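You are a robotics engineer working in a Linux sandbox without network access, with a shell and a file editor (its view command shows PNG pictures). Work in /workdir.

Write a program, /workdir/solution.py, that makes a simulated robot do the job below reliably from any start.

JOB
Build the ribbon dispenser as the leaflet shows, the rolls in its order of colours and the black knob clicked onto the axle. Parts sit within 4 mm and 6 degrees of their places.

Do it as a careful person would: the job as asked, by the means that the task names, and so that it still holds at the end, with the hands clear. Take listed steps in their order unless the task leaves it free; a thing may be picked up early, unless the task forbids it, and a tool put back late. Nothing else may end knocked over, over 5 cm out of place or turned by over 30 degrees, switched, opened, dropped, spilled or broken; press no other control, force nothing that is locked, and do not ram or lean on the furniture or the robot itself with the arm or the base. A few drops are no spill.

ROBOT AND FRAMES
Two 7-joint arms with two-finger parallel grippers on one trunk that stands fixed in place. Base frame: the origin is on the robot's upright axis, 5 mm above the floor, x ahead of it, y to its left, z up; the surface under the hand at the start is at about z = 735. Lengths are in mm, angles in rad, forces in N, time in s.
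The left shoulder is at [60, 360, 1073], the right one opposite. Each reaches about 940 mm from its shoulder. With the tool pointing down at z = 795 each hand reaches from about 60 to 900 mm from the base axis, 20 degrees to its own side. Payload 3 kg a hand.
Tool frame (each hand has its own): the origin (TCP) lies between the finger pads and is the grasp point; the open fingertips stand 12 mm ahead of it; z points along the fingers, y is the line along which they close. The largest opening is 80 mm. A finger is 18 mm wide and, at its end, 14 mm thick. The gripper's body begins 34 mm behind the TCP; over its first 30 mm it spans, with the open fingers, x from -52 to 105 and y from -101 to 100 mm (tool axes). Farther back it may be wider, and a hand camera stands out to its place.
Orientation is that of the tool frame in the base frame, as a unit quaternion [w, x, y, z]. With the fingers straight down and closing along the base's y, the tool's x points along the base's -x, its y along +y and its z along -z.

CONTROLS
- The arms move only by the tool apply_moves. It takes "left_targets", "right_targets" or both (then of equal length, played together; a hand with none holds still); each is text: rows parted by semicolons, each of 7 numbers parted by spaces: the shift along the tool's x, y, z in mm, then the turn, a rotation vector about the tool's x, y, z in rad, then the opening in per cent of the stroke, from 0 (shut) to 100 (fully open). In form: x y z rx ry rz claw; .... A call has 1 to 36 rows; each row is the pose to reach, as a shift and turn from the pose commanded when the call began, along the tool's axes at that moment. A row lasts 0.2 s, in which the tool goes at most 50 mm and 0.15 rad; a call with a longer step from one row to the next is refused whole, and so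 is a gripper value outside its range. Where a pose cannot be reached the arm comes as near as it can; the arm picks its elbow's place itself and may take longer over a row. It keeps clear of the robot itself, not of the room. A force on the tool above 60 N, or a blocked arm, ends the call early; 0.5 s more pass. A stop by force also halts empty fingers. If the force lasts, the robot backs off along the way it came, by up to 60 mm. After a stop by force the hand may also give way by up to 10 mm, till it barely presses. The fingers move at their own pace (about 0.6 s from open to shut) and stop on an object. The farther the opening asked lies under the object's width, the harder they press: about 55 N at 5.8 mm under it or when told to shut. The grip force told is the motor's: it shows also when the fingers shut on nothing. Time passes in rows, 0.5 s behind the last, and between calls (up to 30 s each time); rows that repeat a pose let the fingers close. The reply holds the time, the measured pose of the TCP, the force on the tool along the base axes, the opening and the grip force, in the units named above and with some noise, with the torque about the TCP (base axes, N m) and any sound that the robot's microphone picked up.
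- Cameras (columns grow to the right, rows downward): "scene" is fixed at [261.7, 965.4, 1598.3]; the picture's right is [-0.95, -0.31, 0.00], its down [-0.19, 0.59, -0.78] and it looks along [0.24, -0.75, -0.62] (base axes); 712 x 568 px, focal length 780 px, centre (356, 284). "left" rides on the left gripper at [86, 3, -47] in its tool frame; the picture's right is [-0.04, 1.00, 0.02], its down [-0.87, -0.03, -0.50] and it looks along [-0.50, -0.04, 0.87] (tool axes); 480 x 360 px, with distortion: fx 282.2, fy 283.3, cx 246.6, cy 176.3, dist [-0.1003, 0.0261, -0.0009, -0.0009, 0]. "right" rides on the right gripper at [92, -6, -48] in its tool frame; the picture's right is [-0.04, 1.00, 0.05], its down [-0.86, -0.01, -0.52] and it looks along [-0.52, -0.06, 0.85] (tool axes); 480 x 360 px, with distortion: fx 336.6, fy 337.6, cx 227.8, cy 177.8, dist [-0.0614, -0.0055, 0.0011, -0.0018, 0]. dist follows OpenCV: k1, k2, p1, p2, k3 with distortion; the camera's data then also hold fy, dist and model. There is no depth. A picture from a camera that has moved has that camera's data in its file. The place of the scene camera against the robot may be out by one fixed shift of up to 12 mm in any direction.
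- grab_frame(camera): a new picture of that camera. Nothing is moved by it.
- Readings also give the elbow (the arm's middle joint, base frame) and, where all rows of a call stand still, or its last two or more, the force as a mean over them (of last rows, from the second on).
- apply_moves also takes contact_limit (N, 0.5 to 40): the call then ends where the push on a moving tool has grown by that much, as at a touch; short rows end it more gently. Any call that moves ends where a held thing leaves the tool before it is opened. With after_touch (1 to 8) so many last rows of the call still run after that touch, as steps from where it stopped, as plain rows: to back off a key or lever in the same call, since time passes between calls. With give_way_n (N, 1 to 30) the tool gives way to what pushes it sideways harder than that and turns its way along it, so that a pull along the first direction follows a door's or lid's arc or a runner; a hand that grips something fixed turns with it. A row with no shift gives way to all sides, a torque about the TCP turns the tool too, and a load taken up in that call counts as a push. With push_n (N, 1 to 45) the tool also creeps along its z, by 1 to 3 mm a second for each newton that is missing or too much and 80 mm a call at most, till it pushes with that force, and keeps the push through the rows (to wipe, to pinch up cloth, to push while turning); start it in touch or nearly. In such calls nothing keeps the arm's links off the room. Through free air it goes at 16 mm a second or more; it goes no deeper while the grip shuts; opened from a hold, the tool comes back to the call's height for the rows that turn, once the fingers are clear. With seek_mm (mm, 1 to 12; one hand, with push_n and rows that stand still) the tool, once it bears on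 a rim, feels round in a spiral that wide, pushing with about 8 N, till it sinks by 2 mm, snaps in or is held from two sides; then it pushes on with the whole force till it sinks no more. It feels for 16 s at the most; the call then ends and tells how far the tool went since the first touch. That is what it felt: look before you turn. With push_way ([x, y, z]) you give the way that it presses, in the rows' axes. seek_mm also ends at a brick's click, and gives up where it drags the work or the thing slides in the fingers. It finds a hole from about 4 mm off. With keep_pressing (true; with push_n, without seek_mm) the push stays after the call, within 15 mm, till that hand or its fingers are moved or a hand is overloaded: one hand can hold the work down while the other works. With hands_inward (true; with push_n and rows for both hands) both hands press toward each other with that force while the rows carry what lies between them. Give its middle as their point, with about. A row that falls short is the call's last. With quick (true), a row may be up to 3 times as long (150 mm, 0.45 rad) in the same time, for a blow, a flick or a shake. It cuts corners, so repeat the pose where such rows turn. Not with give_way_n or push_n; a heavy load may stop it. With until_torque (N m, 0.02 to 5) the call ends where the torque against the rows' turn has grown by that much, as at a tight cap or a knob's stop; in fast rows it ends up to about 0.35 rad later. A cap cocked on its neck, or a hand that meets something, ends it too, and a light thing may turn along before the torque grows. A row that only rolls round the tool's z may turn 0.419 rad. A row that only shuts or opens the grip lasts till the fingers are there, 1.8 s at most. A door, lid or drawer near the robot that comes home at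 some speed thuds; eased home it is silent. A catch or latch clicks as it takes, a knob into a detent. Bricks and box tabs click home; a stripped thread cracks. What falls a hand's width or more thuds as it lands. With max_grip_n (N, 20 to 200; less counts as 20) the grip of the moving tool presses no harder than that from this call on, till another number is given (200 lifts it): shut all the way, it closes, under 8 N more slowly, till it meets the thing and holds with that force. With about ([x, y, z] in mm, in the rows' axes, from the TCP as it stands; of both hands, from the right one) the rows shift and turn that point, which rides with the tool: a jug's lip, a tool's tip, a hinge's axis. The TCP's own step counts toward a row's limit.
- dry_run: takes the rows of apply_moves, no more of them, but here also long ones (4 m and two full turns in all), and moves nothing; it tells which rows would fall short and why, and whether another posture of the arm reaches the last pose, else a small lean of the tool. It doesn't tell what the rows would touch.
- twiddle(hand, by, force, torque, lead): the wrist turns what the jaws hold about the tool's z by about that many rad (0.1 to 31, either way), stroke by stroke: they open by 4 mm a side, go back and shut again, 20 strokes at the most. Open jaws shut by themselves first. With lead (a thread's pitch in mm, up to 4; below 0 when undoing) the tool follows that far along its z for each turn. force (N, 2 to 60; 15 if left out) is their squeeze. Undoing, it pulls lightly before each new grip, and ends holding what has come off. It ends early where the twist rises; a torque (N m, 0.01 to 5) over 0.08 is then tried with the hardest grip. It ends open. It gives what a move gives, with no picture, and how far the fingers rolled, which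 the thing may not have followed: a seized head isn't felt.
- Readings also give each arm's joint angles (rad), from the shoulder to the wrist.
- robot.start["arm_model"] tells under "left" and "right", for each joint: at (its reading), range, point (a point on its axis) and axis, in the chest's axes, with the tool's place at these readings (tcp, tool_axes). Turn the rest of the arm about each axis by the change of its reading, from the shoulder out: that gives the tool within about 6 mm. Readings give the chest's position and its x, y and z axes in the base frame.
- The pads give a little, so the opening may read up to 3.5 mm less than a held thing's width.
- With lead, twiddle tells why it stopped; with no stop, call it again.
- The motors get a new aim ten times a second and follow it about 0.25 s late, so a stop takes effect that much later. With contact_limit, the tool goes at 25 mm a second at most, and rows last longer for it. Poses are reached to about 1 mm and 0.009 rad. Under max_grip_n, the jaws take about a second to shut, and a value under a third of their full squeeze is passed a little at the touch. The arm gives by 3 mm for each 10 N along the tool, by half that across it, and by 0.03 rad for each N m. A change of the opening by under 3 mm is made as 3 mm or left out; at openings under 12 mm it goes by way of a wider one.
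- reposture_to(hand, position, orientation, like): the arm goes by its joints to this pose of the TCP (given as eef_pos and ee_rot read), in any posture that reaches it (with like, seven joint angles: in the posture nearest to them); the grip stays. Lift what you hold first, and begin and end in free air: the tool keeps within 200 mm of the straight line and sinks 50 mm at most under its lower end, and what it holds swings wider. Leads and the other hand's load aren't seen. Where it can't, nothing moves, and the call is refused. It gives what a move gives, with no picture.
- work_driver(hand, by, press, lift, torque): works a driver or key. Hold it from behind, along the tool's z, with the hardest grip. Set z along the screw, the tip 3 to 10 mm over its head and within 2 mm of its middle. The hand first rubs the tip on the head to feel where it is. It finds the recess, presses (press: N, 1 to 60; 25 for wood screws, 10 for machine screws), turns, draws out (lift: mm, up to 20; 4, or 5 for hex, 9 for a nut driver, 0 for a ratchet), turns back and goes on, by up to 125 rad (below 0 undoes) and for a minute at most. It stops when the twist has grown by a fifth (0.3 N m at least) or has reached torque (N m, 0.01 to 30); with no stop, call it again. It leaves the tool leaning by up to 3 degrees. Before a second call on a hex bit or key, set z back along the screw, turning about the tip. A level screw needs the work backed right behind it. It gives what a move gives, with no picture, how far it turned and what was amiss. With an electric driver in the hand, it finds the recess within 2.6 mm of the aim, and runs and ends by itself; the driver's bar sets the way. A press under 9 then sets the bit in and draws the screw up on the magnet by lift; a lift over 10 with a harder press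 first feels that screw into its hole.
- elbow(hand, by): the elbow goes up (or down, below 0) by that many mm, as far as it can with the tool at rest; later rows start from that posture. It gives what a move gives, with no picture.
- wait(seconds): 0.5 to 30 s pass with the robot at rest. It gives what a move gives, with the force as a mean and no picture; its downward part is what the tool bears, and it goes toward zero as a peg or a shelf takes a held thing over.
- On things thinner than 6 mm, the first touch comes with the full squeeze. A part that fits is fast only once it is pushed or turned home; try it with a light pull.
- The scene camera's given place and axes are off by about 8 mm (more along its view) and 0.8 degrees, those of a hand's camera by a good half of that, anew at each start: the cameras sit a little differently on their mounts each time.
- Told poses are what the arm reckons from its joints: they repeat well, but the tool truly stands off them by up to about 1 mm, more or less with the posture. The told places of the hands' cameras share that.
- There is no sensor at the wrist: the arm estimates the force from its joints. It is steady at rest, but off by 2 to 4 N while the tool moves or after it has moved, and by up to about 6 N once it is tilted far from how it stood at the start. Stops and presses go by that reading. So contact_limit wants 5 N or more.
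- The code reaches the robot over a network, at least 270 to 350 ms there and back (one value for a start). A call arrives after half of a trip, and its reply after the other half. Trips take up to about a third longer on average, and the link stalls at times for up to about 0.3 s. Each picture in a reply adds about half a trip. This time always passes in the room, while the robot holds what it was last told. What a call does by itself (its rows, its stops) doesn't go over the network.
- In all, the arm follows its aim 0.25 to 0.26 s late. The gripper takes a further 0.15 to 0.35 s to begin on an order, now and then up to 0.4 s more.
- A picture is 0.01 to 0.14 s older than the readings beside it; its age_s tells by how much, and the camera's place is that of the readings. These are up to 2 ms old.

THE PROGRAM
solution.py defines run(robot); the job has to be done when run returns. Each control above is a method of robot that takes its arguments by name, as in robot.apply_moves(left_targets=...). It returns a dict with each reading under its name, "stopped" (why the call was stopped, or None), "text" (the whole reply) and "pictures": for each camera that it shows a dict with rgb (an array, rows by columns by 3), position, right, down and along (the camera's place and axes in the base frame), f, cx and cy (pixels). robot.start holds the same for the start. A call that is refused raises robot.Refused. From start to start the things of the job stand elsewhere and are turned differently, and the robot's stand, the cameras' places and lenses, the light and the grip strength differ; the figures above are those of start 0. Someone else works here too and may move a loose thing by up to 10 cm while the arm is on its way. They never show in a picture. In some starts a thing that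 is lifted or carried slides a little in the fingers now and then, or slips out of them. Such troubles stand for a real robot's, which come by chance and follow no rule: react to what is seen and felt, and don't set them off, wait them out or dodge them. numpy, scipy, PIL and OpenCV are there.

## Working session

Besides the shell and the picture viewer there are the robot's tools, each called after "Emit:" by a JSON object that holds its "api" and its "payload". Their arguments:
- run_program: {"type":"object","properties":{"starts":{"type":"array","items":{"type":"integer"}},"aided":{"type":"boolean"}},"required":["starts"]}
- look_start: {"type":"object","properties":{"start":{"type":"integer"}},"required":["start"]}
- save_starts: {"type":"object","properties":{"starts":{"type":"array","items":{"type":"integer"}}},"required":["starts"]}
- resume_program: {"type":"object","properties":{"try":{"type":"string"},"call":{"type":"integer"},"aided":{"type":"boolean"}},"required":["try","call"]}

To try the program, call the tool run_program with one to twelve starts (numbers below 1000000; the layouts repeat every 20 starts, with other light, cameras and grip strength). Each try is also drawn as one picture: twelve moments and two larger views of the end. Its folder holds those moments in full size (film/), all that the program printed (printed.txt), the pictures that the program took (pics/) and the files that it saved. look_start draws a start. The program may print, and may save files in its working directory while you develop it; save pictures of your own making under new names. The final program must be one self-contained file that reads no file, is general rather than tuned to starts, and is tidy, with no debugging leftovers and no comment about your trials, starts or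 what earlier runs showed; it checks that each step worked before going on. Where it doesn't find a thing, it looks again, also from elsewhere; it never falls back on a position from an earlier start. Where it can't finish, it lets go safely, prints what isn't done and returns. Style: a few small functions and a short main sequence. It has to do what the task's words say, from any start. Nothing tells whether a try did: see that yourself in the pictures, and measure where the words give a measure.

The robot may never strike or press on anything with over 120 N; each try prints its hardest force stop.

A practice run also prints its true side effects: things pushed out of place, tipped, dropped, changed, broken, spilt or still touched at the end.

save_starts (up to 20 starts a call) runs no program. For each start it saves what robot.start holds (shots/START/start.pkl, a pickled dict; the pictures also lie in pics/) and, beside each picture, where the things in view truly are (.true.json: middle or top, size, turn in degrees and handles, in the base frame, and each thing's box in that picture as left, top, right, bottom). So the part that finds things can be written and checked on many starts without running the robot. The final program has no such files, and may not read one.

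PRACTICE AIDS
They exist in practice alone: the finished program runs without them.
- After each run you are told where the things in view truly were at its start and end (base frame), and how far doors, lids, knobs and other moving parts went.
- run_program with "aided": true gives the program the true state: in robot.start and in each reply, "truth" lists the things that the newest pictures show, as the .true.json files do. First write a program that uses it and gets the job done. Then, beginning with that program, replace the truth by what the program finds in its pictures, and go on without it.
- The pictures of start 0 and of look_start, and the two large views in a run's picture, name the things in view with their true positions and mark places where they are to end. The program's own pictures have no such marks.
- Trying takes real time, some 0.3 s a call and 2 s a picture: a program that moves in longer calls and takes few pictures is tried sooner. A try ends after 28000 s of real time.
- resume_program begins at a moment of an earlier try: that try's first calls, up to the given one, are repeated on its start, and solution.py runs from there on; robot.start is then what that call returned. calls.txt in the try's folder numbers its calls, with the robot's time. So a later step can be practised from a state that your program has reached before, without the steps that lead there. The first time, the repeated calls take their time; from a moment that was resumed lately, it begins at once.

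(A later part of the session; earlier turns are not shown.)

View /tmp/s.png

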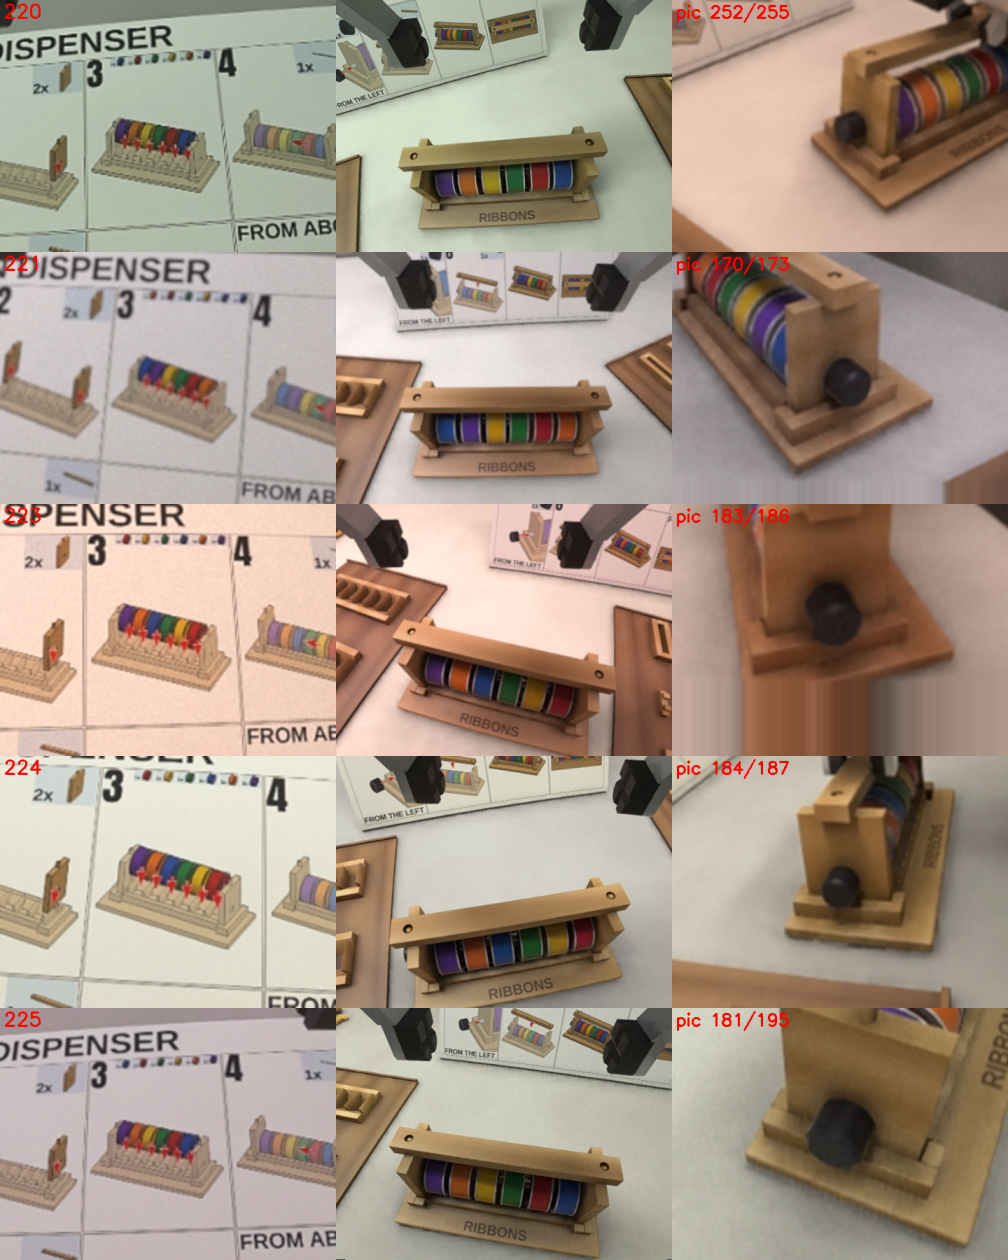

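Emit:
{"api": "run_program", "payload": {"starts": [226,228,229,239,247]}}

```text
start 226: the program ran to its end; ended at 1535 s after 759 calls; force stops 0; side effects: none; picture: runs/062_start226/film.png
truly, at the start (base frame, mm): ribbon dispenser base middle [537.0, -14.0, 751.0], turned 9.0 degrees; ribbon roll middle [673.0, 305.0, 768.0], turned 160.0 degrees; ribbon roll middle [565.0, 277.0, 768.0], turned -143.0 degrees; ribbon roll middle [564.0, 326.0, 768.0], turned 157.0 degrees; ribbon roll middle [675.0, 255.0, 768.0], turned 142.0 degrees; ribbon roll middle [672.0, 354.0, 768.0], turned -179.0 degrees; ribbon roll middle [563.0, 375.0, 768.0], turned 159.0 degrees; wooden cheek middle [673.0, -210.0, 781.0], turned 90.0 degrees; wooden cheek middle [673.0, -286.0, 781.0], turned 89.0 degrees; steel axle middle [544.0, -263.0, 749.0], turned 169.0 degrees; wooden rail middle [474.0, -358.0, 752.0], turned 72.0 degrees; black end knob middle [674.0, -425.0, 744.0], turned -69.0 degrees; parts board middle [616.0, 315.0, 749.0], turned -88.0 degrees; parts board middle [593.0, -256.0, 746.0], turned -91.0 degrees
truly, at the end (base frame, mm): ribbon dispenser base middle [597.0, 3.0, 751.0], turned -90.0 degrees; ribbon roll middle [604.0, 64.0, 771.0], turned 180.0 degrees; ribbon roll middle [604.0, 39.0, 771.0], turned 0.0 degrees; ribbon roll middle [604.0, 15.0, 771.0], turned 180.0 degrees; ribbon roll middle [604.0, -10.0, 771.0], turned 0.0 degrees; ribbon roll middle [604.0, -34.0, 771.0], turned 0.0 degrees; ribbon roll middle [604.0, -58.0, 771.0], turned 180.0 degrees; wooden cheek middle [604.0, 84.0, 785.0], turned 90.0 degrees; wooden cheek middle [604.0, -77.0, 785.0], turned 90.0 degrees; steel axle middle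 [604.0, 2.0, 770.0], turned 180.0 degrees; wooden rail middle [604.0, 4.0, 820.0], turned 90.0 degrees; black end knob middle [604.0, 98.0, 770.0], turned 0.0 degrees; parts board middle [618.0, 315.0, 749.0], turned -88.0 degrees; parts board middle [592.0, -256.0, 746.0], turned -91.0 degrees
Trying again, as the left arm fell short (stopped in row 3 (left hand): the held thing left the tool; the commanded pose is now the measured one).
The ribbon dispenser is built.

start 228: the program ran to its end; ended at 1841 s after 901 calls; force stops 0; side effects: none; picture: runs/062_start228/film.png
truly, at the start (base frame, mm): ribbon dispenser base middle [658.0, 66.0, 762.0], turned -150.0 degrees; ribbon roll middle [694.0, 290.0, 779.0], turned -35.0 degrees; ribbon roll middle [600.0, 385.0, 779.0], turned -16.0 degrees; ribbon roll middle [684.0, 241.0, 779.0], turned 109.0 degrees; ribbon roll middle [590.0, 336.0, 779.0], turned -16.0 degrees; ribbon roll middle [581.0, 287.0, 779.0], turned -18.0 degrees; ribbon roll middle [704.0, 339.0, 779.0], turned 171.0 degrees; wooden cheek middle [750.0, -119.0, 793.0], turned 103.0 degrees; wooden cheek middle [775.0, -170.0, 793.0], turned 106.0 degrees; steel axle middle [681.0, -188.0, 760.0], turned 39.0 degrees; wooden rail middle [547.0, -265.0, 760.0], turned 91.0 degrees; black end knob middle [625.0, -223.0, 761.0], turned 167.0 degrees; parts board middle [681.0, -184.0, 757.0], turned -77.0 degrees; parts board middle [640.0, 314.0, 760.0], turned -101.0 degrees
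truly, at the end (base frame, mm): ribbon dispenser base middle [618.0, 78.0, 762.0], turned -74.0 degrees; ribbon roll middle [608.0, 140.0, 782.0], turned 16.0 degrees; ribbon roll middle [615.0, 115.0, 783.0], turned 16.0 degrees; ribbon roll middle [622.0, 91.0, 782.0], turned -164.0 degrees; ribbon roll middle [629.0, 68.0, 783.0], turned 16.0 degrees; ribbon roll middle [635.0, 45.0, 783.0], turned 16.0 degrees; ribbon roll middle [642.0, 20.0, 782.0], turned 16.0 degrees; wooden cheek middle [603.0, 159.0, 797.0], turned 106.0 degrees; wooden cheek middle [648.0, 1.0, 797.0], turned 106.0 degrees; steel axle middle [626.0, 78.0, 782.0], turned -164.0 degrees; wooden rail middle [626.0, 81.0, 832.0], turned 106.0 degrees; black end knob middle [599.0, 172.0, 782.0], turned -164.0 degrees; parts board middle [641.0, 313.0, 760.0], turned -101.0 degrees
Trying again, as the left arm fell short (stopped in row 4 (left hand): the held thing left the tool; the commanded pose is now the measured one).
Trying again, as the axle did not go in.
The ribbon dispenser is built.

start 229: the program ran to its end; ended at 1408 s after 665 calls; force stops 0; side effects: none; picture: runs/062_start229/film.png
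truly, at the start (base frame, mm): ribbon dispenser base middle [727.0, -8.0, 746.0], turned 129.0 degrees; ribbon roll middle [626.0, 275.0, 764.0], turned -1.0 degrees; ribbon roll middle [627.0, 327.0, 764.0], turned -1.0 degrees; ribbon roll middle [624.0, 223.0, 764.0], turned -1.0 degrees; ribbon roll middle [742.0, 298.0, 764.0], turned -1.0 degrees; ribbon roll middle [740.0, 246.0, 764.0], turned -1.0 degrees; ribbon roll middle [739.0, 194.0, 764.0], turned -1.0 degrees; wooden cheek middle [784.0, -239.0, 779.0], turned 77.0 degrees; wooden cheek middle [765.0, -317.0, 779.0], turned 77.0 degrees; steel axle middle [667.0, -246.0, 750.0], turned -23.0 degrees; wooden rail middle [542.0, -284.0, 747.0], turned -73.0 degrees; black end knob middle [701.0, -374.0, 746.0], turned -96.0 degrees; parts board middle [681.0, 260.0, 744.0], turned -91.0 degrees; parts board middle [689.0, -268.0, 741.0], turned -103.0 degrees
truly, at the end (base frame, mm): ribbon dispenser base middle [625.0, 16.0, 746.0], turned -90.0 degrees; ribbon roll middle [632.0, 81.0, 768.0], turned 0.0 degrees; ribbon roll middle [632.0, 55.0, 768.0], turned 0.0 degrees; ribbon roll middle [633.0, 28.0, 768.0], turned 0.0 degrees; ribbon roll middle [633.0, 2.0, 768.0], turned 0.0 degrees; ribbon roll middle [633.0, -23.0, 768.0], turned 1.0 degrees; ribbon roll middle [633.0, -48.0, 768.0], turned 0.0 degrees; wooden cheek middle [632.0, 102.0, 783.0], turned 90.0 degrees; wooden cheek middle [633.0, -69.0, 783.0], turned 90.0 degrees; steel axle middle [632.0, 15.0, 767.0], turned -180.0 degrees; wooden rail middle [632.0, 17.0, 820.0], turned -90.0 degrees; black end knob middle [631.0, 117.0, 767.0], turned 0.0 degrees
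The ribbon dispenser is built.

start 239: the program ran to its end; ended at 1720 s after 841 calls; force stops 0; side effects: none; picture: runs/062_start239/film.png
truly, at the start (base frame, mm): ribbon dispenser base middle [756.0, 185.0, 760.0], turned -131.0 degrees; ribbon roll middle [796.0, 427.0, 777.0], turned -18.0 degrees; ribbon roll middle [686.0, 498.0, 777.0], turned -5.0 degrees; ribbon roll middle [798.0, 378.0, 777.0], turned -83.0 degrees; ribbon roll middle [687.0, 449.0, 777.0], turned 75.0 degrees; ribbon roll middle [795.0, 476.0, 777.0], turned 67.0 degrees; ribbon roll middle [688.0, 400.0, 777.0], turned 1.0 degrees; wooden cheek middle [892.0, -114.0, 791.0], turned 100.0 degrees; wooden cheek middle [899.0, -166.0, 791.0], turned 106.0 degrees; steel axle middle [789.0, -155.0, 762.0], turned -21.0 degrees; wooden rail middle [712.0, -177.0, 763.0], turned -113.0 degrees; black end knob middle [934.0, -210.0, 759.0], turned 44.0 degrees; parts board middle [739.0, 438.0, 758.0], turned -89.0 degrees
truly, at the end (base frame, mm): ribbon dispenser base middle [686.0, 84.0, 760.0], turned -84.0 degrees; ribbon roll middle [687.0, 146.0, 780.0], turned 6.0 degrees; ribbon roll middle [690.0, 121.0, 781.0], turned 6.0 degrees; ribbon roll middle [692.0, 97.0, 780.0], turned -174.0 degrees; ribbon roll middle [695.0, 72.0, 781.0], turned 6.0 degrees; ribbon roll middle [697.0, 48.0, 781.0], turned -174.0 degrees; ribbon roll middle [700.0, 23.0, 781.0], turned 6.0 degrees; wooden cheek middle [685.0, 166.0, 794.0], turned 96.0 degrees; wooden cheek middle [702.0, 5.0, 794.0], turned 96.0 degrees; steel axle middle [694.0, 84.0, 780.0], turned -174.0 degrees; wooden rail middle [693.0, 86.0, 829.0], turned 96.0 degrees; black end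 knob middle [685.0, 180.0, 780.0], turned 6.0 degrees
The ribbon dispenser is built.

start 247: the program ran to its end; ended at 1556 s after 716 calls; force stops 0; side effects: none; picture: runs/062_start247/film.png
truly, at the start (base frame, mm): ribbon dispenser base middle [701.0, -54.0, 756.0], turned -137.0 degrees; ribbon roll middle [701.0, 293.0, 772.0], turned -150.0 degrees; ribbon roll middle [767.0, 181.0, 772.0], turned 156.0 degrees; ribbon roll middle [680.0, 249.0, 772.0], turned -166.0 degrees; ribbon roll middle [722.0, 337.0, 773.0], turned 73.0 degrees; ribbon roll middle [788.0, 225.0, 772.0], turned 160.0 degrees; ribbon roll middle [809.0, 269.0, 772.0], turned -164.0 degrees; wooden cheek middle [809.0, -302.0, 786.0], turned 86.0 degrees; wooden cheek middle [804.0, -376.0, 786.0], turned 86.0 degrees; steel axle middle [683.0, -359.0, 754.0], turned 167.0 degrees; wooden rail middle [601.0, -334.0, 757.0], turned -61.0 degrees; black end knob middle [771.0, -429.0, 755.0], turned 15.0 degrees; parts board middle [726.0, -343.0, 751.0], turned -94.0 degrees; folded blue t-shirt middle [718.0, 651.0, 773.0], turned -92.0 degrees; folded blue t-shirt middle [729.0, 654.0, 752.0], turned -95.0 degrees
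truly, at the end (base frame, mm): ribbon dispenser base middle [645.0, 17.0, 756.0], turned -85.0 degrees; ribbon roll middle [647.0, 79.0, 776.0], turned 5.0 degrees; ribbon roll middle [649.0, 54.0, 776.0], turned -175.0 degrees; ribbon roll middle [651.0, 30.0, 776.0], turned 5.0 degrees; ribbon roll middle [653.0, 6.0, 776.0], turned -175.0 degrees; ribbon roll middle [656.0, -18.0, 776.0], turned 5.0 degrees; ribbon roll middle [658.0, -44.0, 776.0], turned 5.0 degrees; wooden cheek middle [646.0, 98.0, 790.0], turned 95.0 degrees; wooden cheek middle [659.0, -62.0, 790.0], turned 95.0 degrees; steel axle middle [652.0, 17.0, 775.0], turned -176.0 degrees; wooden rail middle [652.0, 19.0, 824.0], turned -85.0 degrees
The ribbon dispenser is built.
```

```bash
cd /workdir && rm /tmp/s.png; python3 dev/sheet.py /tmp/s.png 062_start226:604,98,770 062_start228:599,172,782 062_start229:631,117,767 062_start239:685,180,780 062_start247:644,112,775; cmp solution.py runs/062_start247/solution.py && cmp solution.py runs/059_start211/solution.py && echo same file; grep -c "left the tool" runs/059_*/printed.txt runs/06[0-2]_*/printed.txt | grep -v ":0"; cat runs/059_*/printed.txt runs/06[0-2]_*/printed.txt | sed -E 's/row [0-9]+//; s/(left|right) (arm|hand)/\2/g' | cut -c1-110 | sort | uniq -c
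```

```text
same file
runs/059_start211/printed.txt:1
runs/059_start213/printed.txt:1
runs/061_start220/printed.txt:2
runs/061_start225/printed.txt:1
runs/062_start226/printed.txt:1
runs/062_start228/printed.txt:1
     20 The ribbon dispenser is built.
      1 Trying again, as no way was found to take the rail.
      2 Trying again, as the arm fell short (stopped in  (hand): the force on the tool changed by as much as was asked
      7 Trying again, as the arm fell short (stopped in  (hand): the held thing left the tool; the commanded pose is n
      1 Trying again, as the axle did not go in.
      1 Trying again, as the base is not where it was seen.
      1 Trying again, as the fingers did not close on the knob.
      1 Trying again, as the rail has slipped in the fingers.
```

View /tmp/s.png

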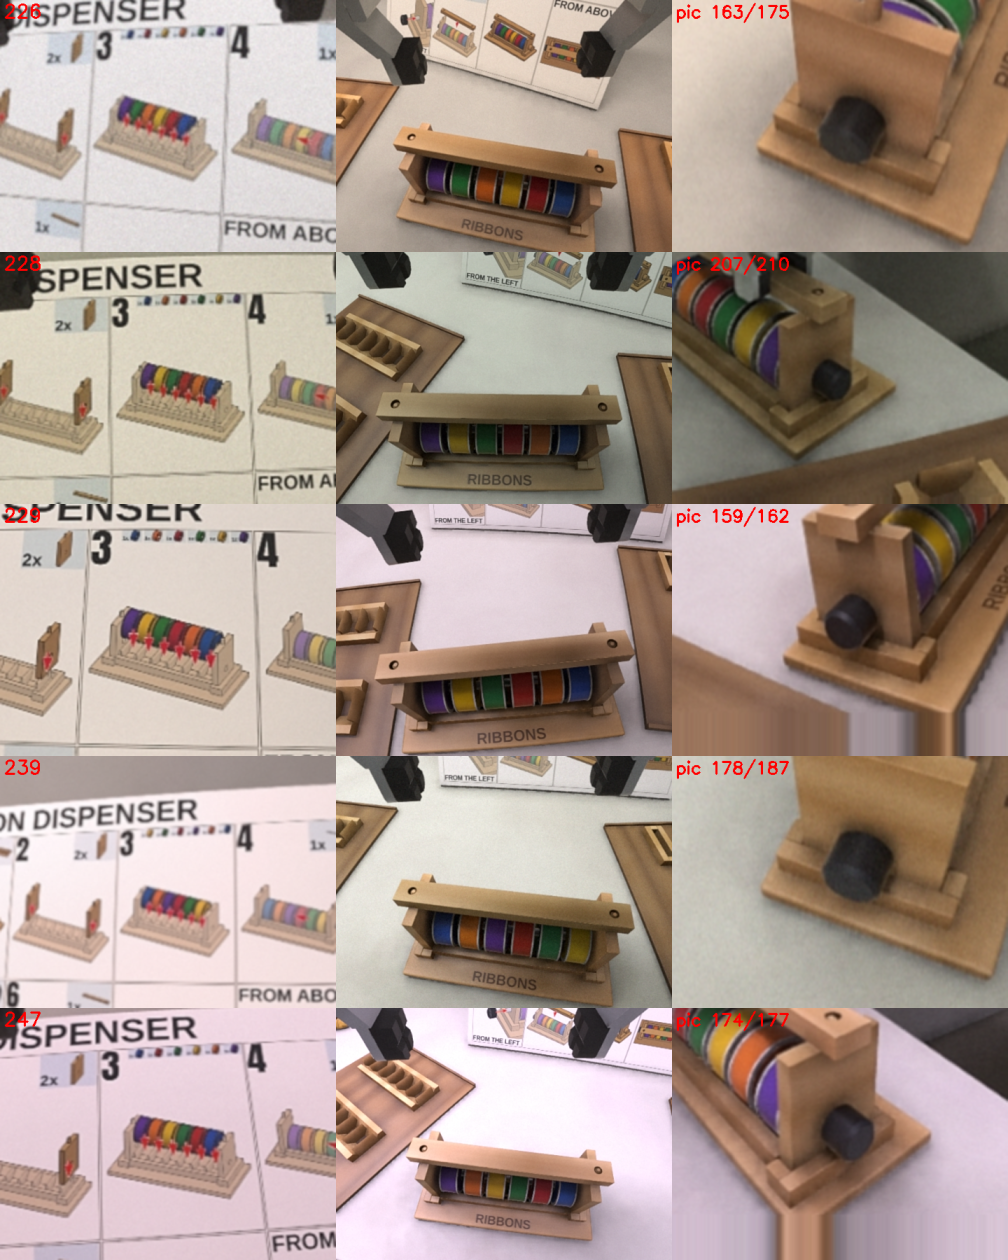

